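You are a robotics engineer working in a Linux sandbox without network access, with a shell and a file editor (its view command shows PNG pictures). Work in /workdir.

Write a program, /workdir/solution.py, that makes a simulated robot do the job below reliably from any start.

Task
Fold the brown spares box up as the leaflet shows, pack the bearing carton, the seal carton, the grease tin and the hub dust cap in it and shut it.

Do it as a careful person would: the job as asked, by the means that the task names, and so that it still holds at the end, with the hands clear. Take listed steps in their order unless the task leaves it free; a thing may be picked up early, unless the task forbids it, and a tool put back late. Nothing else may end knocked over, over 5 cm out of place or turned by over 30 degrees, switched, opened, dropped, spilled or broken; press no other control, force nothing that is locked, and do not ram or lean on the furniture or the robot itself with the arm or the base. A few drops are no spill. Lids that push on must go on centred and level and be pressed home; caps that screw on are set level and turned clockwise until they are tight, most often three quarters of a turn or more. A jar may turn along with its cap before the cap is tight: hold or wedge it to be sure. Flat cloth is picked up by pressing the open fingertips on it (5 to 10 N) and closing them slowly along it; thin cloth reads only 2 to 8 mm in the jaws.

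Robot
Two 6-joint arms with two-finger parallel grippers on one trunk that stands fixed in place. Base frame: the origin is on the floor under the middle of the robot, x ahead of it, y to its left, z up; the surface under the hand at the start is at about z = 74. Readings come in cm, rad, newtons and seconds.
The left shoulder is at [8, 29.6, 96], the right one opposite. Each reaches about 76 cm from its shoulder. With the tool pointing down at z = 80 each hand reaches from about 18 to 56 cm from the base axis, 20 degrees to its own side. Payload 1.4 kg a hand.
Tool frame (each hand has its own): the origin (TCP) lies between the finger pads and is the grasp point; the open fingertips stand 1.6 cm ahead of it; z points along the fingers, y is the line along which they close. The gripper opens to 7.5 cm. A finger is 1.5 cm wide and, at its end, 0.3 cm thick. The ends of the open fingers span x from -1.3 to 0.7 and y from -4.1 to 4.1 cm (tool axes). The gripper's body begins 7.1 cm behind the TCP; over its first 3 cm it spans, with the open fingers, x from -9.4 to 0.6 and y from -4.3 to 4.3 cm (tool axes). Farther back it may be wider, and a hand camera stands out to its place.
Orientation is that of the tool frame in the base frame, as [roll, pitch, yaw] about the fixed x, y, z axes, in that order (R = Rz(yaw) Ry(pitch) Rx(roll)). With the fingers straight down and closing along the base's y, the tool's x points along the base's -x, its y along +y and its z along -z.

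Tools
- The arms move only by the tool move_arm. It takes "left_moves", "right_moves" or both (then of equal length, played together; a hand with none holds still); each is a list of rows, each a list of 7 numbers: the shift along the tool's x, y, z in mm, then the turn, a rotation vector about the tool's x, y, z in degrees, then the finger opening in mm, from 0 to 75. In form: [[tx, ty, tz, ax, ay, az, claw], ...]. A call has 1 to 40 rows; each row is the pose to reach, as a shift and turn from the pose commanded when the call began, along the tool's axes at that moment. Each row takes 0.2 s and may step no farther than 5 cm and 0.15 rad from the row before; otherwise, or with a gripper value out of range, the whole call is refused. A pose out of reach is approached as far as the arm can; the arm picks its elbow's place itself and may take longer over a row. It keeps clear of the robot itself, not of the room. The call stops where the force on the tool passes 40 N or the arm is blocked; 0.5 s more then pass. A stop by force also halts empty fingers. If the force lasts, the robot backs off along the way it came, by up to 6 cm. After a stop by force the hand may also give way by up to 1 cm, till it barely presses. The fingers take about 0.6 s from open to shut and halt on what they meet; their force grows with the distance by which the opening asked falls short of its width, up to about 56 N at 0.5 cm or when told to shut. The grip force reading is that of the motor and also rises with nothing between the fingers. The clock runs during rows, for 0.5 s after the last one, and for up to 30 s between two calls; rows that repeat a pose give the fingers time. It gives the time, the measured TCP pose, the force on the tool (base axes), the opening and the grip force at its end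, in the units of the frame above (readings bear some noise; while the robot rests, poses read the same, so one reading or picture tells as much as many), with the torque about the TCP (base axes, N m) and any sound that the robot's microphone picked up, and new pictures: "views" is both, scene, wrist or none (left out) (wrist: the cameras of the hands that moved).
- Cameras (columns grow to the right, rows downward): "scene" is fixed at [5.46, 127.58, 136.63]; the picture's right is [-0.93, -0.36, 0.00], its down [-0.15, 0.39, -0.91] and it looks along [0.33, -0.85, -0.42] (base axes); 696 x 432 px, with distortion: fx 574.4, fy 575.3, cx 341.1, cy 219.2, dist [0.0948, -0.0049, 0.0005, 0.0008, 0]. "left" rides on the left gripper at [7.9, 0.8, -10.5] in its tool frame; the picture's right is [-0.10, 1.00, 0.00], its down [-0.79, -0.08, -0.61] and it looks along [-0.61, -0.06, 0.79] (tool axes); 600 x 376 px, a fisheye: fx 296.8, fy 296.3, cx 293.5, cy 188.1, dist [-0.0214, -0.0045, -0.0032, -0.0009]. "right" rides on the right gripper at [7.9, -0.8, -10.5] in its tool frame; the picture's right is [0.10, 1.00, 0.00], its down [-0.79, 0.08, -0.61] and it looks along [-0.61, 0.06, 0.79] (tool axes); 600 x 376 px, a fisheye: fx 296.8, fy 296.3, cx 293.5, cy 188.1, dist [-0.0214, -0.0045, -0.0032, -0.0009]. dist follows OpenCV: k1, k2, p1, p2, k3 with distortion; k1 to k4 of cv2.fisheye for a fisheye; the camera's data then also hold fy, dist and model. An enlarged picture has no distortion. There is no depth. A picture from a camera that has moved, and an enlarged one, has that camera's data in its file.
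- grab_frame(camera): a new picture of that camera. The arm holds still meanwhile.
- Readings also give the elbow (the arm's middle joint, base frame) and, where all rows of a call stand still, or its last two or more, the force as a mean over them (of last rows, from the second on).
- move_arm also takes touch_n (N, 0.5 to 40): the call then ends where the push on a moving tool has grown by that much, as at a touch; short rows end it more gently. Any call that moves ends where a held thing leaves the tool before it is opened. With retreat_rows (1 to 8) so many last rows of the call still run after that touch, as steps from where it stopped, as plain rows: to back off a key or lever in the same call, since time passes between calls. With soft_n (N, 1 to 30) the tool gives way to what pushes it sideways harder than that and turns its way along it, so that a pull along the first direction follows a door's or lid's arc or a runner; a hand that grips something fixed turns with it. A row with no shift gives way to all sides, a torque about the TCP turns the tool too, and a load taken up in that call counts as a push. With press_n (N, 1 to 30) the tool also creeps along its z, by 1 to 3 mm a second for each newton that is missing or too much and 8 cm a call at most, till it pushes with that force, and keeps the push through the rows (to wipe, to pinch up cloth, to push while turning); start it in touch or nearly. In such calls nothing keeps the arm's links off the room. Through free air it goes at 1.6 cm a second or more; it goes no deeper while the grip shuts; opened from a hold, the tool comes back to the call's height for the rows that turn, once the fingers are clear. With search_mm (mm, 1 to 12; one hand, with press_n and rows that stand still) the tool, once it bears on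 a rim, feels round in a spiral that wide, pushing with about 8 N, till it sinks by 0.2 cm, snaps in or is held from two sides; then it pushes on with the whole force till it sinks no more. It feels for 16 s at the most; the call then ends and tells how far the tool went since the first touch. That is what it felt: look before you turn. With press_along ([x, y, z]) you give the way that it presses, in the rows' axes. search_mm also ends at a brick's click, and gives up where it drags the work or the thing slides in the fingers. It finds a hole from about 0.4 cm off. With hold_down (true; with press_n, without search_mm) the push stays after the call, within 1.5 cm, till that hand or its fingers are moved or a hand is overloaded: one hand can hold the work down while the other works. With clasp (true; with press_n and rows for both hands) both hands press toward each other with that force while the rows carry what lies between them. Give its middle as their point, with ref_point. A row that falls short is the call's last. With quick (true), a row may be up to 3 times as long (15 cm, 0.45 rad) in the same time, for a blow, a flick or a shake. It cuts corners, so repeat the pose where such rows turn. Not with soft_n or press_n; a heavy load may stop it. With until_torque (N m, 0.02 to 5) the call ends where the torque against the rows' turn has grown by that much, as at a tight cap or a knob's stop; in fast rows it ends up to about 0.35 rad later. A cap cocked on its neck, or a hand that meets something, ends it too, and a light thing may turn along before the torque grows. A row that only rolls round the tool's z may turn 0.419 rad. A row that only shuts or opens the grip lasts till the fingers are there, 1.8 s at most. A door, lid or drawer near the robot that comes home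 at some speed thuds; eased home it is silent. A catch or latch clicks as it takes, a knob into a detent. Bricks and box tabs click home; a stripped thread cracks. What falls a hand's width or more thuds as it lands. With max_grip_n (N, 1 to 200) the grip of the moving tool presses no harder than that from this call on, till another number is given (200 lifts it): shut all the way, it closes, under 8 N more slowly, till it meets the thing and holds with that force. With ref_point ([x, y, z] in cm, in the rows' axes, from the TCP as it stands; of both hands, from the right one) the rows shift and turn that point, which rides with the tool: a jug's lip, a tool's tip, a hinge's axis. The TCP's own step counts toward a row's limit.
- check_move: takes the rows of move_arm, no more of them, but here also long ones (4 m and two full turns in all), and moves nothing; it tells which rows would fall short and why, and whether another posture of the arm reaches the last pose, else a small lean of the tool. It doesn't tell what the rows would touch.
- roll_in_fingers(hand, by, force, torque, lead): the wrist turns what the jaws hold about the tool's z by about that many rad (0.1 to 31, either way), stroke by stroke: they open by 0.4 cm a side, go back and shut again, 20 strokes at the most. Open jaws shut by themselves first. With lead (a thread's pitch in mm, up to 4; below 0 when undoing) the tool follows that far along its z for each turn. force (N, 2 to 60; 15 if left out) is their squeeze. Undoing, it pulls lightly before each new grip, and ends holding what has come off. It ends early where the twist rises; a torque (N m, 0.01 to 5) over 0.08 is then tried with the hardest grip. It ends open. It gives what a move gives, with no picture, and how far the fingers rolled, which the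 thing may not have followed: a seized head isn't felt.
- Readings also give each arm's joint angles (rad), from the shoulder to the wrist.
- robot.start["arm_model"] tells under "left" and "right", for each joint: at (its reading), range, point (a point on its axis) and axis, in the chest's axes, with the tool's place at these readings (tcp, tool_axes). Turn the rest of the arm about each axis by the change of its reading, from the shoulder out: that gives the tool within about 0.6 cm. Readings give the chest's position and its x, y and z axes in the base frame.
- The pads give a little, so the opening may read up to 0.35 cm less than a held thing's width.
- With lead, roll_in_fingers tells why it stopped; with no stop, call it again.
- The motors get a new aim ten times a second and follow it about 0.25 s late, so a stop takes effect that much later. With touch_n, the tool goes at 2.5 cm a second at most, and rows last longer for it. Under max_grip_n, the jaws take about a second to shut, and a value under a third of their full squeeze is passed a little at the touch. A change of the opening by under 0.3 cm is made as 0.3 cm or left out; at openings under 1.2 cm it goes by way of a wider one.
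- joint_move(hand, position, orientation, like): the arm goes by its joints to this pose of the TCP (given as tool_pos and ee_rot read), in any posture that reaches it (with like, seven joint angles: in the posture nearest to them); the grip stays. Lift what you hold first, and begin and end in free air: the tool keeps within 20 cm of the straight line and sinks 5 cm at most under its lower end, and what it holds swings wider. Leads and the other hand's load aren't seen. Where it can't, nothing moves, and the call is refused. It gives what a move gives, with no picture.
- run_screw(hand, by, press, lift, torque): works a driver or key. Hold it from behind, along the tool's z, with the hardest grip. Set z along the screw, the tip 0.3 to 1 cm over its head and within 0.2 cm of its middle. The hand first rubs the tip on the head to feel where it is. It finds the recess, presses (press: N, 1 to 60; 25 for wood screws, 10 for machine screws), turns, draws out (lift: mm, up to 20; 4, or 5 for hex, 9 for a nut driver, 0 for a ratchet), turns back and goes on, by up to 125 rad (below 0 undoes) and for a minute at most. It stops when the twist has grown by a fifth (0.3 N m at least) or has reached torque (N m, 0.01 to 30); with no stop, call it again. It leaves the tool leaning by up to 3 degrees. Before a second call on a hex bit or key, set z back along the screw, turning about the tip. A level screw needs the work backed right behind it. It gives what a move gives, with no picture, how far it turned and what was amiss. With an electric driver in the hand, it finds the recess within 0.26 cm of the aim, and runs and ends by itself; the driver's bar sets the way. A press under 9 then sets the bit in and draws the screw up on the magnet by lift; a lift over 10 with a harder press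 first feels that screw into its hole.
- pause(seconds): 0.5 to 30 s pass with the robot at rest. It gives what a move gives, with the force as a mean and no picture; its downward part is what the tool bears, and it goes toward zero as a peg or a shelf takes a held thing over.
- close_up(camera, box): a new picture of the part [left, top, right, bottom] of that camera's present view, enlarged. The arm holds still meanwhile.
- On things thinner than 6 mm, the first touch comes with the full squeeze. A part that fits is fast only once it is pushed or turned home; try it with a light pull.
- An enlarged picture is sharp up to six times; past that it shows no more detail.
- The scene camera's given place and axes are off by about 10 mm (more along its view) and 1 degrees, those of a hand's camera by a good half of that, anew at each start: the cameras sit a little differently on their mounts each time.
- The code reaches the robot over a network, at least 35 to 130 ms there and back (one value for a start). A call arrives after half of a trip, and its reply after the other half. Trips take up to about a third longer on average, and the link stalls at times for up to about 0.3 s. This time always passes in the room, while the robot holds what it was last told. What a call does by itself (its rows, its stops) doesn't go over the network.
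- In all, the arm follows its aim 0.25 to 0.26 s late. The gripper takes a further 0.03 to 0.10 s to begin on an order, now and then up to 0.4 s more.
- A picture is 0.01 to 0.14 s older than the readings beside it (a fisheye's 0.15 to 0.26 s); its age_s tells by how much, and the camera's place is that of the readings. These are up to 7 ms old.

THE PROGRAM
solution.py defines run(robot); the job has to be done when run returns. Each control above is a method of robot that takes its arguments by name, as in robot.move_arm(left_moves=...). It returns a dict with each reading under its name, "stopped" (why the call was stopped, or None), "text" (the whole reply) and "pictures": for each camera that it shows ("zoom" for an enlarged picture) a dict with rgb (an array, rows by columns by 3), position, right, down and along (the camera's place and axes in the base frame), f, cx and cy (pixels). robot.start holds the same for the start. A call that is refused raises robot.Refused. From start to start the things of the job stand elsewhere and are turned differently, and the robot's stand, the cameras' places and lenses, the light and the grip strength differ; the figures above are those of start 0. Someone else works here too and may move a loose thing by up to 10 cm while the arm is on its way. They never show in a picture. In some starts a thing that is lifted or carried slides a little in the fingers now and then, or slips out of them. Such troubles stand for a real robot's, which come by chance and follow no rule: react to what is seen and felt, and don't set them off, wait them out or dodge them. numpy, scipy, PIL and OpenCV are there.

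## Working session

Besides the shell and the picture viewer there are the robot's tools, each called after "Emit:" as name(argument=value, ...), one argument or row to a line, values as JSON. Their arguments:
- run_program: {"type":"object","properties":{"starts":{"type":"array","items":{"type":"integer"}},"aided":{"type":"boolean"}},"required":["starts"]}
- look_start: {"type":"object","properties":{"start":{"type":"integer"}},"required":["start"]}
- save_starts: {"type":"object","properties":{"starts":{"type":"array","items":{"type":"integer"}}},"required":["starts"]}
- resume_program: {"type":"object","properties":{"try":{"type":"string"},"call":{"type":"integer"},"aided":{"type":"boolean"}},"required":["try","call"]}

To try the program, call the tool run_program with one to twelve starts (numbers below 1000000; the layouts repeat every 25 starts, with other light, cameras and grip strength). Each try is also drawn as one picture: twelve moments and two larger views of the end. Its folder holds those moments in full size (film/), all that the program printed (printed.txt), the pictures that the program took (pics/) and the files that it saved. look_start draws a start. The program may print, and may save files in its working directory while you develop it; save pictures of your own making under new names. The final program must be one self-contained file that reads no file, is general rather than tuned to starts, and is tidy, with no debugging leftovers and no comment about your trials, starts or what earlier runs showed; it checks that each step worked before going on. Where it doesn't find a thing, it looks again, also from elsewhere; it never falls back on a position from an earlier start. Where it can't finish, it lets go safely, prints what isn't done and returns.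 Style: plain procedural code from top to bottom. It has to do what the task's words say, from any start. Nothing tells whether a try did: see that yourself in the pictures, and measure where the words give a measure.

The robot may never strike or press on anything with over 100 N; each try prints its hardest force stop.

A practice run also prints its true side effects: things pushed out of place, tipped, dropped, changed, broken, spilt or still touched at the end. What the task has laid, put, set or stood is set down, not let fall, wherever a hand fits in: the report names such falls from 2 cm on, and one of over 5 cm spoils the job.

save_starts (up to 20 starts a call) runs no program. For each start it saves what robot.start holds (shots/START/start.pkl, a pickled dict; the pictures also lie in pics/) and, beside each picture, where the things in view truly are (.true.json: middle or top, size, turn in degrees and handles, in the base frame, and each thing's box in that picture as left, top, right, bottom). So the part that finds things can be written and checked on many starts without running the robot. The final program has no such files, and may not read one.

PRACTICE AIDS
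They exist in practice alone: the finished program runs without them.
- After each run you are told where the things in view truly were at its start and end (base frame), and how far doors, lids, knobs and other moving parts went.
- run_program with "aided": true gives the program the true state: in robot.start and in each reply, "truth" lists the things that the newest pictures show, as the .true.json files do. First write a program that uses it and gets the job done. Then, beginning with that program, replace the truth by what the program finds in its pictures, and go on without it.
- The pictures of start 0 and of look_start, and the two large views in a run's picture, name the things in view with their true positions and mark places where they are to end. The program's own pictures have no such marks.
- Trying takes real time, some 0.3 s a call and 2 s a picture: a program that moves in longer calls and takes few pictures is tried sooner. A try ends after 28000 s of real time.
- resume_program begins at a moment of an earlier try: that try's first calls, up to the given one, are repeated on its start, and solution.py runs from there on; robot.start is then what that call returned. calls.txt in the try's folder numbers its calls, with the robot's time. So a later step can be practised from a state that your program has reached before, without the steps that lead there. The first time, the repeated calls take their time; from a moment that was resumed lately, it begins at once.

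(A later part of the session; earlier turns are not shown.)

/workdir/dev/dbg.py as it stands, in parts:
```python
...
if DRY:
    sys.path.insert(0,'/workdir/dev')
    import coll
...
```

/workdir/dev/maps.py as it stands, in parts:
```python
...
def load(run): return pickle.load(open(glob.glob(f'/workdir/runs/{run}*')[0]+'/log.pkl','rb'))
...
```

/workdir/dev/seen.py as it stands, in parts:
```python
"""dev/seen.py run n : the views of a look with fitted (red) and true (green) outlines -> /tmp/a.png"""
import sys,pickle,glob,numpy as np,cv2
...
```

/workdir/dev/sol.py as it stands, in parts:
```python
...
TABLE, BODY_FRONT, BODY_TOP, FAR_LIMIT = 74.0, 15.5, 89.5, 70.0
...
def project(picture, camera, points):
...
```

Emit:
run_program(
  starts=[3004,3013,3019,3015,3002,3011,3016,3024],
  aided=true,
)

```text
start 3004: the program ran to its end; ended at 1324 s after 550 calls; force stops 1, the hardest at 40 N; side effects: none; picture: runs/068_start3004/film.png
truly, at the start (base frame, cm): brown spares box middle [51.7, -13.9, 74.1], turned 41.0 degrees; bearing carton middle [54.9, 41.8, 75.0], turned -15.0 degrees; brown spares box inside top [51.6, -13.8, 74.3], turned 41.0 degrees; seal carton middle [42.3, 23.2, 74.9], turned -16.0 degrees; grease tin middle [51.6, -50.5, 75.1], turned 145.0 degrees; hub dust cap middle [34.0, -32.0, 75.1], turned -75.0 degrees; brown spares box lid flap middle [29.3, 11.6, 74.1], turned to 0.0 degrees (shut 90.0, open 0.0); brown spares box left lid wing middle [28.5, -3.1, 74.1], turned to 0.0 degrees (shut 90.0, open 0.0); brown spares box left back ear middle [35.5, -12.5, 74.1], turned to 0.0 degrees (shut 90.0, open 0.0); brown spares box lid middle [36.5, 3.5, 74.1], turned to 0.0 degrees (shut 90.0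, open 0.0); brown spares box left side middle [43.2, -21.4, 74.1], turned to 0.0 degrees (shut 90.0, open 0.0); brown spares box right lid wing middle [43.9, 10.5, 74.1], turned to 0.0 degrees (shut 90.0, open 0.0); brown spares box back wall middle [43.9, -5.0, 74.1], turned to -0.0 degrees (shut 90.0, open 0.0); brown spares box left front ear middle [51.0, -30.2, 74.1], turned to -0.0 degrees (shut 90.0, open 0.0); brown spares box right back ear middle [52.4, 2.4, 74.1], turned to 0.0 degrees (shut 90.0, open 0.0); brown spares box front wall middle [59.5, -22.8, 74.1], turned to -0.0 degrees (shut 90.0, open 0.0)
truly, at the end (base frame, cm): brown spares box middle [39.2, -1.8, 74.1], turned -24.0 degrees; brown spares box inside top [39.3, -1.6, 74.3], turned -24.0 degrees; brown spares box wall top middle [35.6, -9.8, 79.5], turned to 88.9 degrees (shut 90.0, open 0.0); brown spares box front wall middle [35.4, -10.1, 76.8], turned to 89.5 degrees (shut 90.0, open 0.0); brown spares box right front ear middle [40.8, -12.2, 76.8], turned to 89.6 degrees (shut 90.0, open 0.0); brown spares box inner wall middle [35.7, -9.5, 76.8], turned to 90.5 degrees (shut 90.0, open 0.0); brown spares box left back ear middle [37.6, 8.6, 76.8], turned to 89.7 degrees (shut 90.0, open 0.0); brown spares box back wall middle [43.0, 6.7, 76.8], turned to 87.7 degrees (shut 90.0, open 0.0); brown spares box left lid wing middle [31.9, 2.0, 77.0], turned to 90.3 degrees (shut 90.0, open 0.0); brown spares box left side middle [31.3, 1.8, 76.8], turned to 89.7 degrees (shut 90.0, open 0.0); brown spares box lid middle [39.5, -1.1, 79.1], turned to 94.4 degrees (shut 90.0, open 0.0); brown spares box right side middle [47.1, -5.3, 76.8], turned to 89.9 degrees (shut 90.0, open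 0.0)
truly, parts that move: brown spares box lid flap turns from 90 (shut) to 0 (open) degrees: 0 at the start, -15.4 to 109.2 on the way, 85.1 at the end; brown spares box left lid wing turns from 90 (shut) to 0 (open) degrees: 0 at the start, 0 to 153.6 on the way, 90.3 at the end; brown spares box left back ear turns from 90 (shut) to 0 (open) degrees: 0 at the start, -38.4 to 162.1 on the way, 89.7 at the end; brown spares box lid turns from 90 (shut) to 0 (open) degrees: 0 at the start, -0.9 to 94.5 on the way, 94.4 at the end; brown spares box left side turns from 90 (shut) to 0 (open) degrees: 0 at the start, 0 to 150.9 on the way, 89.7 at the end; brown spares box right lid wing turns from 90 (shut) to 0 (open) degrees: 0 at the start, 0 to 156.3 on the way, 92 at the end; brown spares box back wall turns from 90 (shut) to 0 (open) degrees: -0 at the start, -1 to 90.6 on the way, 87.7 at the end; brown spares box left front ear turns from 90 (shut) to 0 (open) degrees: -0 at the start, -38 to 151.7 on the way, 89.6 at the end

start 3013: the program ran to its end; ended at 1432 s after 572 calls; force stops 0; side effects: none; picture: runs/068_start3013/film.png
truly, at the start (base frame, cm): brown spares box middle [37.8, -10.6, 74.1], turned -32.0 degrees; bearing carton middle [35.9, 19.7, 75.0], turned -155.0 degrees; brown spares box inside top [37.9, -10.5, 74.3], turned -32.0 degrees; seal carton middle [36.1, 29.4, 74.9], turned 132.0 degrees; grease tin middle [64.6, -38.7, 75.1], turned 145.0 degrees; hub dust cap middle [61.4, -56.7, 75.1], turned 11.0 degrees; brown spares box left back ear middle [34.4, 5.3, 74.1], turned to 0.0 degrees (shut 90.0, open 0.0); brown spares box left side middle [28.2, -4.7, 74.1], turned to 0.0 degrees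 (shut 90.0, open 0.0); brown spares box left lid wing middle [41.4, 14.7, 74.1], turned to 0.0 degrees (shut 90.0, open 0.0); brown spares box back wall middle [44.0, -0.6, 74.1], turned to -0.0 degrees (shut 90.0, open 0.0); brown spares box left front ear middle [22.0, -14.7, 74.1], turned to -0.0 degrees (shut 90.0, open 0.0); brown spares box lid middle [50.0, 9.0, 74.1], turned to 0.0 degrees (shut 90.0, open 0.0); brown spares box front wall middle [31.5, -20.7, 74.1], turned to -0.0 degrees (shut 90.0, open 0.0); brown spares box wall top middle [29.9, -23.2, 74.1], turned to -0.0 degrees (shut 90.0, open 0.0); brown spares box right back ear middle [53.6, -6.6, 74.1], turned to 0.0 degrees (shut 90.0, open 0.0); brown spares box right side middle [47.4, -16.6, 74.1], turned to 0.0 degrees (shut 90.0, open 0.0)
truly, at the end (base frame, cm): brown spares box middle [39.1, -1.8, 74.1], turned -24.0 degrees; brown spares box inside top [39.2, -1.6, 74.3], turned -24.0 degrees; brown spares box wall top middle [35.6, -9.9, 79.5], turned to 88.1 degrees (shut 90.0, open 0.0); brown spares box front wall middle [35.4, -10.2, 76.8], turned to 89.5 degrees (shut 90.0, open 0.0); brown spares box inner wall middle [35.7, -9.5, 76.9], turned to 91.5 degrees (shut 90.0, open 0.0); brown spares box left back ear middle [37.4, 8.6, 76.8], turned to 89.6 degrees (shut 90.0, open 0.0); brown spares box back wall middle [42.8, 6.7, 76.8], turned to 87.7 degrees (shut 90.0, open 0.0); brown spares box left lid wing middle [31.8, 1.9, 77.0], turned to 91.4 degrees (shut 90.0, open 0.0); brown spares box left side middle [31.2, 1.7, 76.8], turned to 89.7 degrees (shut 90.0, open 0.0); brown spares box lid middle [39.4, -1.1, 79.1], turned to 94.4 degrees (shut 90.0, open 0.0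); brown spares box right side middle [47.0, -5.2, 76.8], turned to 89.8 degrees (shut 90.0, open 0.0)
truly, parts that move: brown spares box left back ear turns from 90 (shut) to 0 (open) degrees: 0 at the start, -37.3 to 161.6 on the way, 89.6 at the end; brown spares box left side turns from 90 (shut) to 0 (open) degrees: 0 at the start, 0 to 150.4 on the way, 89.7 at the end; brown spares box left lid wing turns from 90 (shut) to 0 (open) degrees: 0 at the start, 0 to 155.7 on the way, 91.4 at the end; brown spares box back wall turns from 90 (shut) to 0 (open) degrees: -0 at the start, -1.3 to 90.6 on the way, 87.7 at the end; brown spares box left front ear turns from 90 (shut) to 0 (open) degrees: -0 at the start, -36.8 to 152.4 on the way, 89.6 at the end; brown spares box lid turns from 90 (shut) to 0 (open) degrees: 0 at the start, -0.4 to 94.4 on the way, 94.4 at the end; brown spares box front wall turns from 90 (shut) to 0 (open) degrees: -0 at the start, -0.3 to 90.6 on the way, 89.5 at the end; brown spares box wall top turns from 90 (shut) to 0 (open) degrees: -0 at the start, -2.2 to 89.8 on the way, 88.1 at the end

start 3019: the program ran to its end; ended at 468 s after 222 calls; force stops 0; side effects: none; picture: runs/068_start3019/film.png
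truly, at the start (base frame, cm): brown spares box middle [51.1, 7.1, 74.1], turned 153.0 degrees; bearing carton middle [72.3, 32.5, 75.0], turned -43.0 degrees; brown spares box inside top [51.0, 7.0, 74.3], turned 153.0 degrees; seal carton middle [30.5, 18.0, 74.9], turned -176.0 degrees; grease tin middle [49.1, -37.8, 75.1], turned -155.0 degrees; hub dust cap middle [55.9, -28.4, 75.1], turned 94.0 degrees; brown spares box right lid wing middle [31.4, -9.3, 74.1], turned to 0.0 degrees (shut 90.0, open 0.0); brown spares box lid middle [40.7, -13.6, 74.1], turned to 0.0 degrees (shut 90.0, open 0.0); brown spares box lid flap middle [35.9, -23.2, 74.1], turned to 0.0 degrees (shut 90.0, open 0.0); brown spares box right back ear middle [35.7, 1.7, 74.1], turned to 0.0 degrees (shut 90.0, open 0.0); brown spares box back wall middle [45.8, -3.5, 74.1], turned to -0.0 degrees (shut 90.0, open 0.0); brown spares box left lid wing middle [49.8, -18.5, 74.1], turned to 0.0 degrees (shut 90.0, open 0.0); brown spares box left back ear middle [55.9, -8.5, 74.1], turned to 0.0 degrees (shut 90.0, open 0.0); brown spares box right side middle [41.0, 12.2, 74.1], turned to 0.0 degrees (shut 90.0, open 0.0); brown spares box right front ear middle [46.3, 22.7, 74.1], turned to -0.0 degrees (shut 90.0, open 0.0); brown spares box left side middle [61.2, 2.0, 74.1], turned to 0.0 degrees (shut 90.0, open 0.0)
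truly, at the end (base frame, cm): brown spares box middle [51.1, 7.1, 74.1], turned 153.0 degrees; bearing carton middle [49.6, 38.4, 75.0], turned 11.0 degrees; brown spares box inside top [51.0, 7.0, 74.3], turned 153.0 degrees; seal carton middle [30.5, 18.0, 74.9], turned -176.0 degrees; grease tin middle [50.2, -41.7, 75.1], turned -160.0 degrees; hub dust cap middle [55.9, -28.4, 75.1], turned 94.0 degrees; brown spares box lid flap middle [35.9, -23.2, 74.1], turned to 0.0 degrees (shut 90.0, open 0.0); brown spares box right front ear middle [46.3, 22.7, 74.1], turned to -0.0 degrees (shut 90.0, open 0.0); brown spares box lid middle [40.7, -13.6, 74.1], turned to 0.0 degrees (shut 90.0, open 0.0); brown spares box right lid wing middle [31.4, -9.3, 74.1], turned to 0.0 degrees (shut 90.0, open 0.0); brown spares box left lid wing middle [49.8, -18.5, 74.1], turned to 0.0 degrees (shut 90.0, open 0.0); brown spares box right side middle [41.0, 12.2, 74.1], turned to 0.0 degrees (shut 90.0, open 0.0); brown spares box inner wall middle [59.1, 23.0, 74.1], turned to -0.0 degrees (shut 90.0, open 0.0); brown spares box wall top middle [57.8, 20.4, 74.1], turned to -0.0 degrees (shut 90.0, open 0.0); brown spares box front wall middle [56.4, 17.7, 74.1], turned to -0.0 degrees (shut 90.0, open 0.0)
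truly, parts that move: brown spares box right lid wing turns from 90 (shut) to 0 (open) degrees: 0 at the start, 0 to 0 on the way, 0 at the end; brown spares box lid turns from 90 (shut) to 0 (open) degrees: 0 at the start, 0 to 0 on the way, 0 at the end; brown spares box lid flap turns from 90 (shut) to 0 (open) degrees: 0 at the start, 0 to 0 on the way, 0 at the end; brown spares box right back ear turns from 90 (shut) to 0 (open) degrees: 0 at the start, 0 to 0 on the way, 0 at the end; brown spares box back wall turns from 90 (shut) to 0 (open) degrees: -0 at the start, -0 to -0 on the way, -0 at the end; brown spares box left lid wing turns from 90 (shut) to 0 (open) degrees: 0 at the start, 0 to 0 on the way, 0 at the end; brown spares box left back ear turns from 90 (shut) to 0 (open) degrees: 0 at the start, 0 to 0 on the way, 0 at the end; brown spares box right side turns from 90 (shut) to 0 (open) degrees: 0 at the start, 0 to 0 on the way, 0 at the end

start 3015: the program ran to its end; ended at 1363 s after 572 calls; force stops 0; side effects: none; picture: runs/068_start3015/film.png
truly, at the start (base frame, cm): brown spares box middle [46.9, -5.4, 74.1], turned 152.0 degrees; bearing carton middle [28.8, 15.1, 75.0], turned -101.0 degrees; brown spares box inside top [46.8, -5.5, 74.3], turned 152.0 degrees; seal carton middle [65.2, 27.4, 74.9], turned 41.0 degrees; grease tin middle [56.9, -32.7, 75.1], turned -66.0 degrees; hub dust cap middle [56.3, -54.0, 75.1], turned 125.0 degrees; brown spares box right side middle [36.9, -0.1, 74.1], turned to 0.0 degrees (shut 90.0, open 0.0); brown spares box right front ear middle [42.4, 10.3, 74.1], turned to -0.0 degrees (shut 90.0, open 0.0); brown spares box right back ear middle [31.4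, -10.5, 74.1], turned to 0.0 degrees (shut 90.0, open 0.0); brown spares box lid middle [36.0, -25.8, 74.1], turned to 0.0 degrees (shut 90.0, open 0.0); brown spares box right lid wing middle [26.8, -21.3, 74.1], turned to 0.0 degrees (shut 90.0, open 0.0); brown spares box lid flap middle [30.9, -35.4, 74.1], turned to 0.0 degrees (shut 90.0, open 0.0); brown spares box back wall middle [41.3, -15.8, 74.1], turned to -0.0 degrees (shut 90.0, open 0.0); brown spares box left lid wing middle [44.9, -30.9, 74.1], turned to 0.0 degrees (shut 90.0, open 0.0); brown spares box front wall middle [52.4, 5.1, 74.1], turned to -0.0 degrees (shut 90.0, open 0.0); brown spares box wall top middle [53.8, 7.7, 74.1], turned to -0.0 degrees (shut 90.0, open 0.0)
truly, at the end (base frame, cm): brown spares box middle [38.9, 1.3, 74.1], turned -158.0 degrees; brown spares box inside top [39.0, 1.2, 74.3], turned -158.0 degrees; brown spares box wall top middle [35.5, 9.5, 79.5], turned to 88.7 degrees (shut 90.0, open 0.0); brown spares box front wall middle [35.4, 9.8, 76.8], turned to 89.5 degrees (shut 90.0, open 0.0); brown spares box left front ear middle [40.8, 11.7, 76.8], turned to 89.6 degrees (shut 90.0, open 0.0); brown spares box inner wall middle [35.7, 9.2, 76.9], turned to 90.6 degrees (shut 90.0, open 0.0); brown spares box lid flap middle [35.9, 8.8, 76.6], turned to 85.3 degrees (shut 90.0, open 0.0); brown spares box right front ear middle [30.2, 7.3, 76.8], turned to 89.6 degrees (shut 90.0, open 0.0); brown spares box right back ear middle [36.9, -9.0, 76.8], turned to 89.6 degrees (shut 90.0, open 0.0); brown spares box back wall middle [42.4, -7.2, 76.8], turned to 87.8 degrees (shut 90.0, open 0.0); brown spares box right lid wing middle [31.5, -2.2, 77.0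], turned to 90.8 degrees (shut 90.0, open 0.0); brown spares box right side middle [30.9, -2.0, 76.8], turned to 89.6 degrees (shut 90.0, open 0.0); brown spares box lid middle [39.2, 0.7, 79.1], turned to 94.4 degrees (shut 90.0, open 0.0); brown spares box left side middle [46.9, 4.6, 76.8], turned to 89.8 degrees (shut 90.0, open 0.0)
truly, parts that move: brown spares box right side turns from 90 (shut) to 0 (open) degrees: 0 at the start, 0 to 151.1 on the way, 89.6 at the end; brown spares box right front ear turns from 90 (shut) to 0 (open) degrees: -0 at the start, -39.6 to 152.3 on the way, 89.6 at the end; brown spares box right back ear turns from 90 (shut) to 0 (open) degrees: 0 at the start, -40 to 161.2 on the way, 89.6 at the end; brown spares box lid turns from 90 (shut) to 0 (open) degrees: 0 at the start, -0.3 to 94.4 on the way, 94.4 at the end; brown spares box right lid wing turns from 90 (shut) to 0 (open) degrees: 0 at the start, 0 to 154.8 on the way, 90.8 at the end; brown spares box lid flap turns from 90 (shut) to 0 (open) degrees: 0 at the start, -14.7 to 105.2 on the way, 85.3 at the end; brown spares box back wall turns from 90 (shut) to 0 (open) degrees: -0 at the start, -1.4 to 90.6 on the way, 87.8 at the end; brown spares box left lid wing turns from 90 (shut) to 0 (open) degrees: 0 at the start, 0 to 157.8 on the way, 92.5 at the end

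start 3002: the program ran to its end; ended at 1825 s after 830 calls; force stops 0; side effects: none; picture: runs/068_start3002/film.png
truly, at the start (base frame, cm): brown spares box middle [50.1, 14.8, 74.1], turned 164.0 degrees; bearing carton middle [67.0, 43.6, 75.0], turned 107.0 degrees; brown spares box inside top [50.1, 14.6, 74.3], turned 164.0 degrees; seal carton middle [29.4, 16.1, 74.9], turned 5.0 degrees; grease tin middle [62.4, -21.3, 75.1], turned -30.0 degrees; hub dust cap middle [25.6, -19.5, 75.1], turned 105.0 degrees; brown spares box right side middle [39.3, 17.9, 74.1], turned to 0.0 degrees (shut 90.0, open 0.0); brown spares box right lid wing middle [33.7, -4.9, 74.1], turned to 0.0 degrees (shut 90.0, open 0.0); brown spares box right front ear middle [42.6, 29.2, 74.1], turned to -0.0 degrees (shut 90.0, open 0.0); brown spares box right back ear middle [36.0, 6.6, 74.1], turned to 0.0 degrees (shut 90.0, open 0.0); brown spares box lid middle [43.7, -7.4, 74.1], turned to 0.0 degrees (shut 90.0, open 0.0); brown spares box lid flap middle [40.7, -17.8, 74.1], turned to 0.0 degrees (shut 90.0, open 0.0); brown spares box front wall middle [53.4, 26.1, 74.1], turned to -0.0 degrees (shut 90.0, open 0.0); brown spares box back wall middle [46.8, 3.4, 74.1], turned to -0.0 degrees (shut 90.0, open 0.0); brown spares box wall top middle [54.3, 29.0, 74.1], turned to -0.0 degrees (shut 90.0, open 0.0); brown spares box inner wall middle [55.1, 31.8, 74.1], turned to -0.0 degrees (shut 90.0, open 0.0)
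truly, at the end (base frame, cm): brown spares box middle [38.7, 0.0, 74.1], turned -157.0 degrees; bearing carton middle [40.0, 4.8, 75.3], turned 22.0 degrees; brown spares box inside top [38.8, -0.1, 74.3], turned -157.0 degrees; seal carton middle [33.6, 1.9, 75.2], turned 23.0 degrees; grease tin middle [43.4, -1.9, 75.3], turned -15.0 degrees; hub dust cap middle [37.0, -4.7, 75.4], turned 36.0 degrees; brown spares box right lid wing middle [38.2, -19.5, 85.2], turned to 91.3 degrees (shut 90.0, open 0.0); brown spares box lid flap middle [48.2, -22.1, 92.5], turned to 50.5 degrees (shut 90.0, open 0.0); brown spares box lid middle [46.3, -17.5, 83.6], turned to 21.3 degrees (shut 90.0, open 0.0); brown spares box wall top middle [35.2, 8.2, 79.5], turned to 89.1 degrees (shut 90.0, open 0.0); brown spares box left front ear middle [40.5, 10.4, 76.8], turned to 89.6 degrees (shut 90.0, open 0.0); brown spares box front wall middle [35.1, 8.5, 76.8], turned to 89.5 degrees (shut 90.0, open 0.0); brown spares box right back ear middle [36.8, -10.2, 76.8], turned to 93.7 degrees (shut 90.0, open 0.0); brown spares box inner wall middle [35.4, 7.8, 76.8], turned to 90.2 degrees (shut 90.0, open 0.0); brown spares box right front ear middle [29.9, 5.9, 76.8], turned to 89.6 degrees (shut 90.0, open 0.0); brown spares box left lid wing middle [53.1, -13.1, 85.2], turned to 93.0 degrees (shut 90.0, open 0.0)
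truly, parts that move: brown spares box right side turns from 90 (shut) to 0 (open) degrees: 0 at the start, 0 to 151 on the way, 89.1 at the end; brown spares box right lid wing turns from 90 (shut) to 0 (open) degrees: 0 at the start, 0 to 154.7 on the way, 91.3 at the end; brown spares box right front ear turns from 90 (shut) to 0 (open) degrees: -0 at the start, -38.9 to 152.5 on the way, 89.6 at the end; brown spares box right back ear turns from 90 (shut) to 0 (open) degrees: 0 at the start, -39.3 to 161.5 on the way, 93.7 at the end; brown spares box lid turns from 90 (shut) to 0 (open) degrees: 0 at the start, -0.2 to 54.8 on the way, 21.3 at the end; brown spares box lid flap turns from 90 (shut) to 0 (open) degrees: 0 at the start, -14.7 to 99.2 on the way, 50.5 at the end; brown spares box front wall turns from 90 (shut) to 0 (open) degrees: -0 at the start, -0.2 to 90.6 on the way, 89.5 at the end; brown spares box back wall turns from 90 (shut) to 0 (open) degrees: -0 at the start, -1.3 to 89.7 on the way, 30.1 at the end

start 3011: the program ran to its end; ended at 1397 s after 584 calls; force stops 0; side effects: none; picture: runs/068_start3011/film.png
truly, at the start (base frame, cm): brown spares box middle [48.0, 4.2, 74.1], turned -169.0 degrees; bearing carton middle [43.8, 33.5, 75.0], turned -70.0 degrees; brown spares box inside top [48.0, 4.1, 74.3], turned -169.0 degrees; seal carton middle [42.5, 44.7, 74.9], turned -166.0 degrees; grease tin middle [65.4, -38.0, 75.1], turned 100.0 degrees; hub dust cap middle [33.2, -23.0, 75.1], turned 152.0 degrees; brown spares box right front ear middle [34.6, 13.5, 74.1], turned to -0.0 degrees (shut 90.0, open 0.0); brown spares box wall top middle [45.0, 18.8, 74.1], turned to -0.0 degrees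 (shut 90.0, open 0.0); brown spares box inner wall middle [44.5, 21.6, 74.1], turned to -0.0 degrees (shut 90.0, open 0.0); brown spares box front wall middle [45.6, 15.8, 74.1], turned to -0.0 degrees (shut 90.0, open 0.0); brown spares box right side middle [36.9, 2.0, 74.1], turned to 0.0 degrees (shut 90.0, open 0.0); brown spares box right back ear middle [39.3, -9.5, 74.1], turned to 0.0 degrees (shut 90.0, open 0.0); brown spares box right lid wing middle [42.6, -20.8, 74.1], turned to 0.0 degrees (shut 90.0, open 0.0); brown spares box left front ear middle [56.7, 18.0, 74.1], turned to -0.0 degrees (shut 90.0, open 0.0); brown spares box back wall middle [50.3, -7.3, 74.1], turned to -0.0 degrees (shut 90.0, open 0.0); brown spares box lid middle [52.6, -18.4, 74.1], turned to 0.0 degrees (shut 90.0, open 0.0)
truly, at the end (base frame, cm): brown spares box middle [39.4, 2.6, 74.1], turned -157.0 degrees; brown spares box inside top [39.5, 2.4, 74.3], turned -157.0 degrees; brown spares box wall top middle [35.9, 10.7, 79.5], turned to 87.5 degrees (shut 90.0, open 0.0); brown spares box front wall middle [35.8, 11.0, 76.8], turned to 89.5 degrees (shut 90.0, open 0.0); brown spares box left front ear middle [41.2, 13.0, 76.8], turned to 89.6 degrees (shut 90.0, open 0.0); brown spares box inner wall middle [36.0, 10.4, 76.9], turned to 91.8 degrees (shut 90.0, open 0.0); brown spares box lid flap middle [36.2, 9.9, 76.6], turned to 85.2 degrees (shut 90.0, open 0.0); brown spares box right back ear middle [37.7, -7.8, 76.8], turned to 89.6 degrees (shut 90.0, open 0.0); brown spares box back wall middle [43.1, -5.9, 76.8], turned to 87.7 degrees (shut 90.0, open 0.0); brown spares box right lid wing middle [32.1, -1.1, 77.0], turned to 89.6 degrees (shut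 90.0, open 0.0); brown spares box lid middle [39.7, 1.9, 79.1], turned to 94.4 degrees (shut 90.0, open 0.0); brown spares box right side middle [31.5, -0.9, 76.8], turned to 89.7 degrees (shut 90.0, open 0.0); brown spares box left side middle [47.4, 6.0, 76.8], turned to 89.7 degrees (shut 90.0, open 0.0)
truly, parts that move: brown spares box right front ear turns from 90 (shut) to 0 (open) degrees: -0 at the start, -33.7 to 152.5 on the way, 89.6 at the end; brown spares box wall top turns from 90 (shut) to 0 (open) degrees: -0 at the start, -2 to 89.3 on the way, 87.5 at the end; brown spares box inner wall turns from 90 (shut) to 0 (open) degrees: -0 at the start, -0 to 130.5 on the way, 91.8 at the end; brown spares box front wall turns from 90 (shut) to 0 (open) degrees: -0 at the start, -0.3 to 90.6 on the way, 89.5 at the end; brown spares box right side turns from 90 (shut) to 0 (open) degrees: 0 at the start, 0 to 149.7 on the way, 89.7 at the end; brown spares box right back ear turns from 90 (shut) to 0 (open) degrees: 0 at the start, -34.2 to 161.1 on the way, 89.6 at the end; brown spares box right lid wing turns from 90 (shut) to 0 (open) degrees: 0 at the start, 0 to 152.3 on the way, 89.6 at the end; brown spares box left front ear turns from 90 (shut) to 0 (open) degrees: -0 at the start, -39.9 to 151.6 on the way, 89.6 at the end

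start 3016: the program ran to its end; ended at 1453 s after 590 calls; force stops 0; side effects: none; picture: runs/068_start3016/film.png
truly, at the start (base frame, cm): brown spares box middle [45.1, 5.7, 74.1], turned 168.0 degrees; bearing carton middle [59.0, 42.8, 75.0], turned -142.0 degrees; brown spares box inside top [45.1, 5.5, 74.3], turned 168.0 degrees; seal carton middle [34.6, 37.8, 74.9], turned -157.0 degrees; grease tin middle [63.8, -28.0, 75.1], turned -157.0 degrees; hub dust cap middle [38.5, -38.4, 75.1], turned 161.0 degrees; brown spares box right front ear middle [36.6, 19.6, 74.1], turned to -0.0 degrees (shut 90.0, open 0.0); brown spares box right lid wing middle [30.1, -15.0, 74.1], turned to 0.0 degrees (shut 90.0, open 0.0); brown spares box right back ear middle [31.6, -3.4, 74.1], turned to 0.0 degrees (shut 90.0, open 0.0); brown spares box lid middle [40.2, -16.9, 74.1], turned to 0.0 degrees (shut 90.0, open 0.0); brown spares box back wall middle [42.6, -5.8, 74.1], turned to -0.0 degrees (shut 90.0, open 0.0); brown spares box right side middle [34.0, 8.1, 74.1], turned to 0.0 degrees (shut 90.0, open 0.0); brown spares box front wall middle [47.6, 17.3, 74.1], turned to -0.0 degrees (shut 90.0, open 0.0); brown spares box wall top middle [48.3, 20.2, 74.1], turned to -0.0 degrees (shut 90.0, open 0.0); brown spares box inner wall middle [48.9, 23.1, 74.1], turned to -0.0 degrees (shut 90.0, open 0.0); brown spares box lid flap middle [37.9, -27.5, 74.1], turned to 0.0 degrees (shut 90.0, open 0.0)
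truly, at the end (base frame, cm): brown spares box middle [38.5, 1.1, 74.1], turned -156.0 degrees; bearing carton middle [39.3, 6.2, 75.3], turned 115.0 degrees; brown spares box inside top [38.6, 0.9, 74.3], turned -156.0 degrees; brown spares box wall top middle [34.9, 9.2, 79.5], turned to 88.4 degrees (shut 90.0, open 0.0); brown spares box left front ear middle [40.2, 11.5, 76.8], turned to 89.6 degrees (shut 90.0, open 0.0); brown spares box front wall middle [34.8, 9.5, 76.8], turned to 89.5 degrees (shut 90.0, open 0.0); brown spares box inner wall middle [35.1, 8.8, 76.9], turned to 90.9 degrees (shut 90.0, open 0.0); brown spares box right back ear middle [36.8, -9.3, 76.8], turned to 89.7 degrees (shut 90.0, open 0.0); brown spares box lid flap middle [35.2, 8.4, 76.6], turned to 85.3 degrees (shut 90.0, open 0.0); brown spares box back wall middle [42.2, -7.4, 76.8], turned to 87.8 degrees (shut 90.0, open 0.0); brown spares box right lid wing middle [31.2, -2.6, 77.0], turned to 90.0 degrees (shut 90.0, open 0.0); brown spares box right side middle [30.6, -2.4, 76.8], turned to 89.6 degrees (shut 90.0, open 0.0); brown spares box lid middle [38.8, 0.4, 79.1], turned to 94.4 degrees (shut 90.0, open 0.0); brown spares box left side middle [46.4, 4.6, 76.8], turned to 89.6 degrees (shut 90.0, open 0.0)
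truly, parts that move: brown spares box right front ear turns from 90 (shut) to 0 (open) degrees: -0 at the start, -37.9 to 151.8 on the way, 89.6 at the end; brown spares box right lid wing turns from 90 (shut) to 0 (open) degrees: 0 at the start, 0 to 152.5 on the way, 90 at the end; brown spares box right back ear turns from 90 (shut) to 0 (open) degrees: 0 at the start, -38.3 to 162.4 on the way, 89.7 at the end; brown spares box lid turns from 90 (shut) to 0 (open) degrees: 0 at the start, -1.2 to 94.4 on the way, 94.4 at the end; brown spares box back wall turns from 90 (shut) to 0 (open) degrees: -0 at the start, -0.8 to 90.6 on the way, 87.8 at the end; brown spares box right side turns from 90 (shut) to 0 (open) degrees: 0 at the start, 0 to 150.7 on the way, 89.6 at the end; brown spares box front wall turns from 90 (shut) to 0 (open) degrees: -0 at the start, -0.6 to 90.6 on the way, 89.5 at the end; brown spares box wall top turns from 90 (shut) to 0 (open) degrees: -0 at the start, -2.1 to 90.2 on the way, 88.4 at the end

start 3024: the program ran to its end; ended at 1325 s after 551 calls; force stops 0; side effects: none; picture: runs/068_start3024/film.png
truly, at the start (base frame, cm): brown spares box middle [42.3, -2.9, 74.1], turned 140.0 degrees; bearing carton middle [32.2, 25.6, 75.0], turned -59.0 degrees; brown spares box inside top [42.2, -3.1, 74.3], turned 140.0 degrees; seal carton middle [47.0, 29.2, 74.9], turned -172.0 degrees; grease tin middle [44.6, -30.8, 75.1], turned 79.0 degrees; hub dust cap middle [58.2, -23.3, 75.1], turned -41.0 degrees; brown spares box back wall middle [34.7, -12.0, 74.1], turned to -0.0 degrees (shut 90.0, open 0.0); brown spares box right back ear middle [26.1, -4.7, 74.1], turned to 0.0 degrees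 (shut 90.0, open 0.0); brown spares box right side middle [33.6, 4.3, 74.1], turned to 0.0 degrees (shut 90.0, open 0.0); brown spares box lid middle [27.5, -20.7, 74.1], turned to 0.0 degrees (shut 90.0, open 0.0); brown spares box right front ear middle [41.2, 13.3, 74.1], turned to -0.0 degrees (shut 90.0, open 0.0); brown spares box right lid wing middle [19.4, -14.4, 74.1], turned to 0.0 degrees (shut 90.0, open 0.0); brown spares box left back ear middle [43.5, -19.2, 74.1], turned to 0.0 degrees (shut 90.0, open 0.0); brown spares box left lid wing middle [35.2, -27.5, 74.1], turned to 0.0 degrees (shut 90.0, open 0.0); brown spares box left side middle [51.0, -10.2, 74.1], turned to 0.0 degrees (shut 90.0, open 0.0); brown spares box front wall middle [49.9, 6.2, 74.1], turned to -0.0 degrees (shut 90.0, open 0.0)
truly, at the end (base frame, cm): brown spares box middle [39.2, 1.9, 74.1], turned -159.0 degrees; brown spares box inside top [39.3, 1.7, 74.3], turned -159.0 degrees; brown spares box wall top middle [36.0, 10.2, 79.5], turned to 87.5 degrees (shut 90.0, open 0.0); brown spares box front wall middle [35.9, 10.5, 76.8], turned to 89.5 degrees (shut 90.0, open 0.0); brown spares box left front ear middle [41.4, 12.2, 76.8], turned to 89.6 degrees (shut 90.0, open 0.0); brown spares box inner wall middle [36.2, 9.8, 76.9], turned to 92.0 degrees (shut 90.0, open 0.0); brown spares box lid flap middle [36.3, 9.4, 76.6], turned to 85.0 degrees (shut 90.0, open 0.0); brown spares box right front ear middle [30.7, 8.1, 76.8], turned to 89.6 degrees (shut 90.0, open 0.0); brown spares box right back ear middle [37.1, -8.4, 76.8], turned to 89.6 degrees (shut 90.0, open 0.0); brown spares box back wall middle [42.6, -6.7, 76.8], turned to 87.8 degrees (shut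 90.0, open 0.0); brown spares box lid middle [39.5, 1.2, 79.1], turned to 94.4 degrees (shut 90.0, open 0.0); brown spares box right lid wing middle [31.8, -1.5, 77.0], turned to 90.0 degrees (shut 90.0, open 0.0); brown spares box right side middle [31.2, -1.2, 76.8], turned to 89.7 degrees (shut 90.0, open 0.0); brown spares box left side middle [47.3, 5.0, 76.8], turned to 89.8 degrees (shut 90.0, open 0.0)
truly, parts that move: brown spares box back wall turns from 90 (shut) to 0 (open) degrees: -0 at the start, -1.2 to 90.5 on the way, 87.8 at the end; brown spares box right back ear turns from 90 (shut) to 0 (open) degrees: 0 at the start, -39.9 to 160.8 on the way, 89.6 at the end; brown spares box right side turns from 90 (shut) to 0 (open) degrees: 0 at the start, 0 to 151.1 on the way, 89.7 at the end; brown spares box lid turns from 90 (shut) to 0 (open) degrees: 0 at the start, -1.9 to 94.4 on the way, 94.4 at the end; brown spares box right front ear turns from 90 (shut) to 0 (open) degrees: -0 at the start, -39.5 to 152.7 on the way, 89.6 at the end; brown spares box right lid wing turns from 90 (shut) to 0 (open) degrees: 0 at the start, 0 to 152.8 on the way, 90 at the end; brown spares box left back ear turns from 90 (shut) to 0 (open) degrees: 0 at the start, -46.7 to 159.6 on the way, 89.5 at the end; brown spares box left lid wing turns from 90 (shut) to 0 (open) degrees: 0 at the start, 0 to 161.4 on the way, 94.4 at the end
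```

```bash
cd /workdir; grep -E 'Try|Not|Trace|route|calls|off its' runs/068_start*/out.txt | cut -c1-190 | uniq -c; echo; head -50 runs/068_start3019/out.txt | cut -c1-170
```

```text
      1 runs/068_start3002/out.txt:Trying again: the bearing carton slipped out of the fingers.
      1 runs/068_start3002/out.txt:Trying again: the hub dust cap is not in the box.
      4 runs/068_start3002/out.txt:Trying again: the hub dust cap is not where it was.
      1 runs/068_start3002/out.txt:Not done: packing the parts, shutting the box, because the hub dust cap could not be moved.
      1 runs/068_start3002/out.txt:calls 830 t 1825 cpu 133
      1 runs/068_start3004/out.txt:Trying again: a move was cut short: stopped in row 6 (left hand): the force on the tool passed its limit at 40 N (the readings are from after the stop); the comman
      1 runs/068_start3004/out.txt:calls 550 t 1324 cpu 91
      1 runs/068_start3011/out.txt:calls 584 t 1397 cpu 97
      1 runs/068_start3013/out.txt:calls 572 t 1432 cpu 95
      1 runs/068_start3015/out.txt:Trying again: a move was cut short: out of reach.
      1 runs/068_start3015/out.txt:calls 572 t 1363 cpu 97
      1 runs/068_start3016/out.txt:Trying again: the bearing carton slipped out of the fingers.
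      1 runs/068_start3016/out.txt:calls 590 t 1453 cpu 99
      5 runs/068_start3019/out.txt:Trying again: the hub dust cap is not where it was.
      1 runs/068_start3019/out.txt:Not done: folding the box, packing the parts, shutting the box, because the hub dust cap could not be moved.
      1 runs/068_start3019/out.txt:calls 222 t 468 cpu 40
      1 runs/068_start3024/out.txt:calls 551 t 1325 cpu 91

gauge [ 0.2 -0.3 -0.7]
  survey bearing carton [72.  31.6] 1.23 next 1.00
  survey seal carton [30.8 17.6] 1.47 next 1.00
  survey grease tin [ 48.4 -38. ] 1.29 next 0.98
  survey hub dust cap [ 82.4 -29.6] 1.11 next 1.08
  survey err hub dust cap [26.7 -0.9]
[64] park grease tin
[66] grease tin 48.6,-38.0 err -0.2,0.0,0 score 1.50 q 0.99
  grip grease tin 3.0 0 12
[69] grease tin 48.5,-37.9 err -0.3,0.1,0 score 0.00 q 0.99
  park grease tin 3.9 [ 50 -42]
[77] park bearing carton
[80] bearing carton 73.1,31.7 err 0.3,-0.3,-1 score 1.43 q 1.00
  grip bearing carton -6.5 44 12
[84] bearing carton 63.8,31.4 err 0.4,-0.2,2 score 1.46 q 1.00
  grip bearing carton 3.0 -44 30
[87] bearing carton 63.9,31.3 err 0.5,-0.2,-2 score 0.00 q 1.00
  park bearing carton 3.7 [51 38]
[95] park hub dust cap
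[98] hub dust cap 94.6,-18.7 err 38.9,10.0,0 score 0.31 q 1.00
Trying again: the hub dust cap is not where it was.
[102] t233 park hub dust cap: 51.3,6.8,152 err 0.0,0.0,0.0 sh 0.98 
  survey bearing carton [50.  37.6] 1.46 next 1.00
  survey seal carton [30.8 18. ] 1.72 next 1.00
  survey grease tin [ 49.6 -41.6] 1.47 next 0.98
  survey hub dust cap [ 82.4 -29.6] 1.36 next 1.07
  survey err hub dust cap [26.7 -0.9]
[123] hub dust cap 94.6,-27.1 err 38.9,1.6,0 score 0.31 q 1.00
Trying again: the hub dust cap is not where it was.
[127] t283 park hub dust cap: 51.3,6.8,152 err 0.0,0.0,0.0 sh 0.98 
  survey bearing carton [50.  37.6] 1.43 next 1.00
  survey seal carton [30.8 18. ] 1.73 next 1.00
  survey grease tin [ 49.6 -41.6] 1.49 next 0.98
  survey hub dust cap [ 82.4 -29.2] 1.38 next 1.08
  survey err hub dust cap [26.7 -0.5]
[148] hub dust cap 94.4,-24.9 err 38.8,3.8,0 score 0.31 q 1.00
Trying again: the hub dust cap is not where it was.
[152] t333 park hub dust cap: 51.3,6.8,152 err -0.0,-0.1,0.0 sh 0.98 
  survey bearing carton [50.  37.6] 1.46 next 1.00
  survey seal carton [30.8 18. ] 1.72 next 1.00
  survey grease tin [ 49.6 -41.6] 1.47 next 0.98
  survey hub dust cap [ 82.4 -29.6] 1.32 next 1.07
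  survey err hub dust cap [26.7 -0.9]
[173] hub dust cap 94.6,-26.8 err 38.9,1.9,0 score 0.31 q 1.00
Trying again: the hub dust cap is not where it was.
[177] t383 park hub dust cap: 51.3,6.9,152 err -0.0,0.0,0.0 sh 0.98 
  survey bearing carton [50.  37.6] 1.45 next 1.00
  survey seal carton [30.8 17.6] 1.72 next 1.00
  survey grease tin [ 49.6 -41.6] 1.48 next 0.98
  survey hub dust cap [ 82.4 -29.6] 1.34 next 1.07
```

```bash
cd /workdir; grep -n -A200 'pack bearing' runs/068_start3002/out.txt | cut -c1-190 | head -120
```

```text
117:[490] pack bearing carton
118-[493] bearing carton 47.8,46.8 err 0.0,0.1,2 score 1.50 q 1.00
119-  grip bearing carton 3.0 -2 12
120-[496] bearing carton 47.7,46.8 err -0.0,0.1,-0 score 0.00 q 1.00
121-cut short: stopped in row 5 (left hand): the held thing left the tool; the commanded pose is now the measured one
122-Trying again: the bearing carton slipped out of the fingers.
123:[508] t1224 pack bearing carton: 39.5,0.5,-156 err 0.1,-0.4,0.1 sh 0.98 flap=74(50)
124-  survey bearing carton [46.8 46. ] 1.61 next 0.97
125-  survey seal carton [34.4 44.4] 1.72 next 0.93
126-  survey grease tin [ 52.8 -40. ] 1.59 next 0.87
127-  survey hub dust cap [ 37.2 -39.2] 1.21 next 0.80
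128-[529] bearing carton 47.0,46.4 err -0.1,-0.1,0 score 1.50 q 1.00
129-  grip bearing carton 3.0 -2 12
130-[532] bearing carton 47.2,46.5 err 0.0,0.0,3 score 0.00 q 0.99
131-    check left [-0.   0.3 -0.1] gain 3410
132-[542] bearing carton 40.4,5.0 err 0.3,-0.5,-1 score 0.00 q 0.57
133-[542] pack seal carton
134-[544] seal carton 34.5,44.8 err -0.2,-0.1,-0 score 1.50 q 0.99
135-  grip seal carton 3.0 0 12
136-[547] seal carton 34.7,44.8 err -0.1,-0.1,1 score 0.00 q 0.96
137-    check left [-0.1  0.4 -0.6] gain 1160
138-[557] seal carton 34.2,2.1 err 0.4,-0.4,-2 score 0.00 q 0.82
139-[557] pack grease tin
140-[560] grease tin 52.9,-40.2 err 0.1,-0.1,0 score 1.49 q 1.00
141-  grip grease tin 3.0 0 12
142-[563] grease tin 53.0,-40.2 err 0.2,-0.1,0 score 0.00 q 0.99
143-    check right [-0.4  0.4 -0.8] gain 3003
144-[573] grease tin 44.4,-0.5 err 0.7,0.5,0 score 0.00 q 0.83
145-[573] pack hub dust cap
146-[575] hub dust cap 37.1,-39.5 err -0.1,0.2,0 score 1.14 q 0.96
147-  grip hub dust cap 3.0 0 12
148-[578] hub dust cap 37.0,-39.7 err -0.3,0.0,0 score 0.00 q 0.80
149-    check right [-0.6  0.4  0.2] gain 6776
150-[588] hub dust cap 35.9,-5.9 err -1.4,-2.0,0 score 0.00 q -0.57
151-[590] hub dust cap 36.5,-5.1 err -0.8,-1.1,0 score 0.77 q -0.34
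152-Trying again: the hub dust cap is not in the box.
153-[596] t1394 pack hub dust cap: 39.1,0.3,-155 err 0.2,-0.5,0.7 sh 0.97 flap=74(50)
154-  survey hub dust cap [36.4 -3.6] 0.84 next 0.79
155-  survey hub dust cap [36.4 -4. ] 0.92 next 0.74
156-[635] hub dust cap 37.3,-3.2 err -0.0,0.8,0 score 0.71 q -0.40
157-[639] hub dust cap 36.2,-4.5 err -1.1,-0.6,0 score 0.74 q -0.37
158-Trying again: the hub dust cap is not where it was.
159-[645] t1485 pack hub dust cap: 39.1,0.5,-156 err 0.1,-0.3,0.3 sh 0.96 flap=74(50)
160-  survey hub dust cap [82.4 31.2] 0.76 next 0.75
161-  survey hub dust cap [36.8 -4.4] 0.87 next 0.80
162-[684] hub dust cap 36.4,-4.5 err -0.9,-0.5,0 score 0.72 q -0.41
163-[688] hub dust cap 36.9,-3.1 err -0.4,0.9,0 score 0.70 q -0.41
164-Trying again: the hub dust cap is not where it was.
165-[694] t1576 pack hub dust cap: 39.0,0.5,-156 err 0.1,-0.3,0.4 sh 0.96 flap=74(50)
166-  survey hub dust cap [82.4 30.8] 0.83 next 0.78
167-  survey hub dust cap [36.4 -4. ] 0.89 next 0.80
168-[733] hub dust cap 36.5,-5.4 err -0.8,-1.5,0 score 0.69 q -0.42
169-[737] hub dust cap 36.3,-5.1 err -1.0,-1.2,0 score 0.74 q -0.36
170-Trying again: the hub dust cap is not where it was.
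171-[743] t1667 pack hub dust cap: 39.0,0.4,-156 err 0.0,-0.3,0.4 sh 0.96 flap=74(50)
172-  survey hub dust cap [36.8 -4. ] 0.81 next 0.81
173-  survey hub dust cap [36.8 -4. ] 0.91 next 0.80
174-[782] hub dust cap 36.7,-3.4 err -0.6,0.6,0 score 0.72 q -0.41
175-[786] hub dust cap 36.9,-3.3 err -0.4,0.7,0 score 0.73 q -0.39
176-Trying again: the hub dust cap is not where it was.
177-[792] t1757 pack hub dust cap: 39.0,0.4,-155 err 0.1,-0.3,0.7 sh 0.96 flap=74(50)
178-  survey hub dust cap [82.4 30.8] 0.84 next 0.78
179-  survey hub dust cap [36.8 -4.4] 0.89 next 0.81
180-Not done: packing the parts, shutting the box, because the hub dust cap could not be moved.
181-    (830) end: box 38.7,0.0,-157 nBe=94 top=89 inn=90 flap=50 |
182-calls 830 t 1825 cpu 133
```

```bash
cd /workdir; cat > /tmp/v.py <<'E'
import sys,pickle,glob; sys.path.insert(0,'/workdir/dev')
import sol; from sol import *
ims=[]
def crop(s,place):
    v=s['views'][0]; px=project(v,v['camera'],np.r_[place[:2],TABLE+1.5]); x,y=np.clip(px,(110,90),(690,370)).astype(int)
    return cv2.resize(v['rgb'][y-90:y+90,x-110:x+110],None,fx=1.5,fy=1.5,interpolation=cv2.INTER_CUBIC)
for run in ['068_start3002','068_start3004','068_start3011','068_start3013','068_start3015','068_start3016','068_start3024']:
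    d=pickle.load(open(f'/workdir/runs/{run}/log.pkl','rb'))
    S=[s for s in d['seen'] if s['kind']=='part' and s['name']=='hub dust cap' and s['n']>400]
    S=S[1:5] if '3002' in run else S[-1:]
    for s in S:
        im=crop(s,s['true'] if s['true'] is not None else s['place']); cv2.putText(im,f"{run[-4:]} {s['n']}",(4,16),0,0.5,(255,255,0),1); ims.append(im)
while len(ims)%4: ims.append(0*ims[0])
cv2.imwrite('/tmp/a.png',np.vstack([np.hstack(ims[i:i+4]) for i in range(0,len(ims),4)])[...,::-1])
E
python3 /tmp/v.py; grep -h -A1 'hub dust cap.*score 0.00' runs/068_start30{04,11,13,15,16,24}/out.txt | grep hub | cut -c1-100
```

```text
[69] hub dust cap 33.8,-31.8 err -0.5,0.3,0 score 0.00 q 0.77
  park hub dust cap 3.8 [ 42 -41]
[475] hub dust cap 41.7,-40.9 err -0.5,0.2,0 score 0.00 q 0.80
[485] hub dust cap 34.6,-2.9 err 0.3,0.3,0 score 0.00 q 0.67
[97] hub dust cap 40.2,-24.2 err 13.5,4.3,0 score 0.00 q 0.00
[100] hub dust cap 26.2,-28.2 err -0.5,0.3,0 score 1.15 q 0.99
[103] hub dust cap 26.5,-27.9 err -0.2,0.6,0 score 0.00 q 0.80
  park hub dust cap 3.6 [ 33 -45]
[540] hub dust cap 32.5,-44.6 err -0.6,0.1,0 score 0.00 q 0.77
[550] hub dust cap 38.5,-1.5 err 0.7,0.7,0 score 0.00 q 0.62
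[554] t1309 pack hub dust cap: 39.2,2.1,-157 err 0.3,-0.1,-0.8 sh 0.95 B=31(31) lid=22(21) flap=51(5
[69] hub dust cap 62.3,-56.8 err 0.4,-0.3,0 score 0.00 q 0.69
  park hub dust cap 3.7 [ 47 -50]
[496] hub dust cap 46.5,-49.6 err 0.0,0.0,0 score 0.00 q 0.82
[506] hub dust cap 33.9,-3.9 err 0.1,-0.3,0 score 0.00 q 0.44
[69] hub dust cap 56.9,-53.0 err -0.3,-0.1,0 score 0.00 q 0.72
  park hub dust cap 3.8 [ 48 -48]
[528] hub dust cap 47.3,-47.5 err -0.2,-0.0,0 score 0.00 q 0.81
[538] hub dust cap 36.9,-2.9 err 0.5,0.1,0 score 0.00 q 0.71
[542] t1275 pack hub dust cap: 39.1,1.8,-157 err 0.2,-0.0,-0.1 sh 0.96 B=32(31) lid=21(21) flap=50(5
[126] hub dust cap 38.9,-37.7 err -0.0,0.2,0 score 0.00 q 0.81
  park hub dust cap 3.9 [ 41 -41]
[545] hub dust cap 40.5,-40.9 err -0.0,-0.0,0 score 0.00 q 0.82
[556] hub dust cap 37.3,-3.1 err 0.4,0.2,0 score 0.00 q 0.66
[560] t1359 pack hub dust cap: 38.9,1.3,-156 err 0.1,-0.2,0.0 sh 0.94 B=31(30) lid=22(22) flap=50(51
[110] hub dust cap 58.2,-22.5 err -0.4,0.1,0 score 0.00 q 0.65
  park hub dust cap 2.8 [ 48 -50]
[507] hub dust cap 47.3,-49.9 err -0.5,0.2,0 score 0.00 q 0.78
[517] hub dust cap 36.5,-2.6 err 0.1,0.1,0 score 0.00 q 0.71
[521] t1237 pack hub dust cap: 39.3,2.0,-158 err 0.1,-0.0,-0.1 sh 0.95 B=32(30) lid=20(21) flap=53(5
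```

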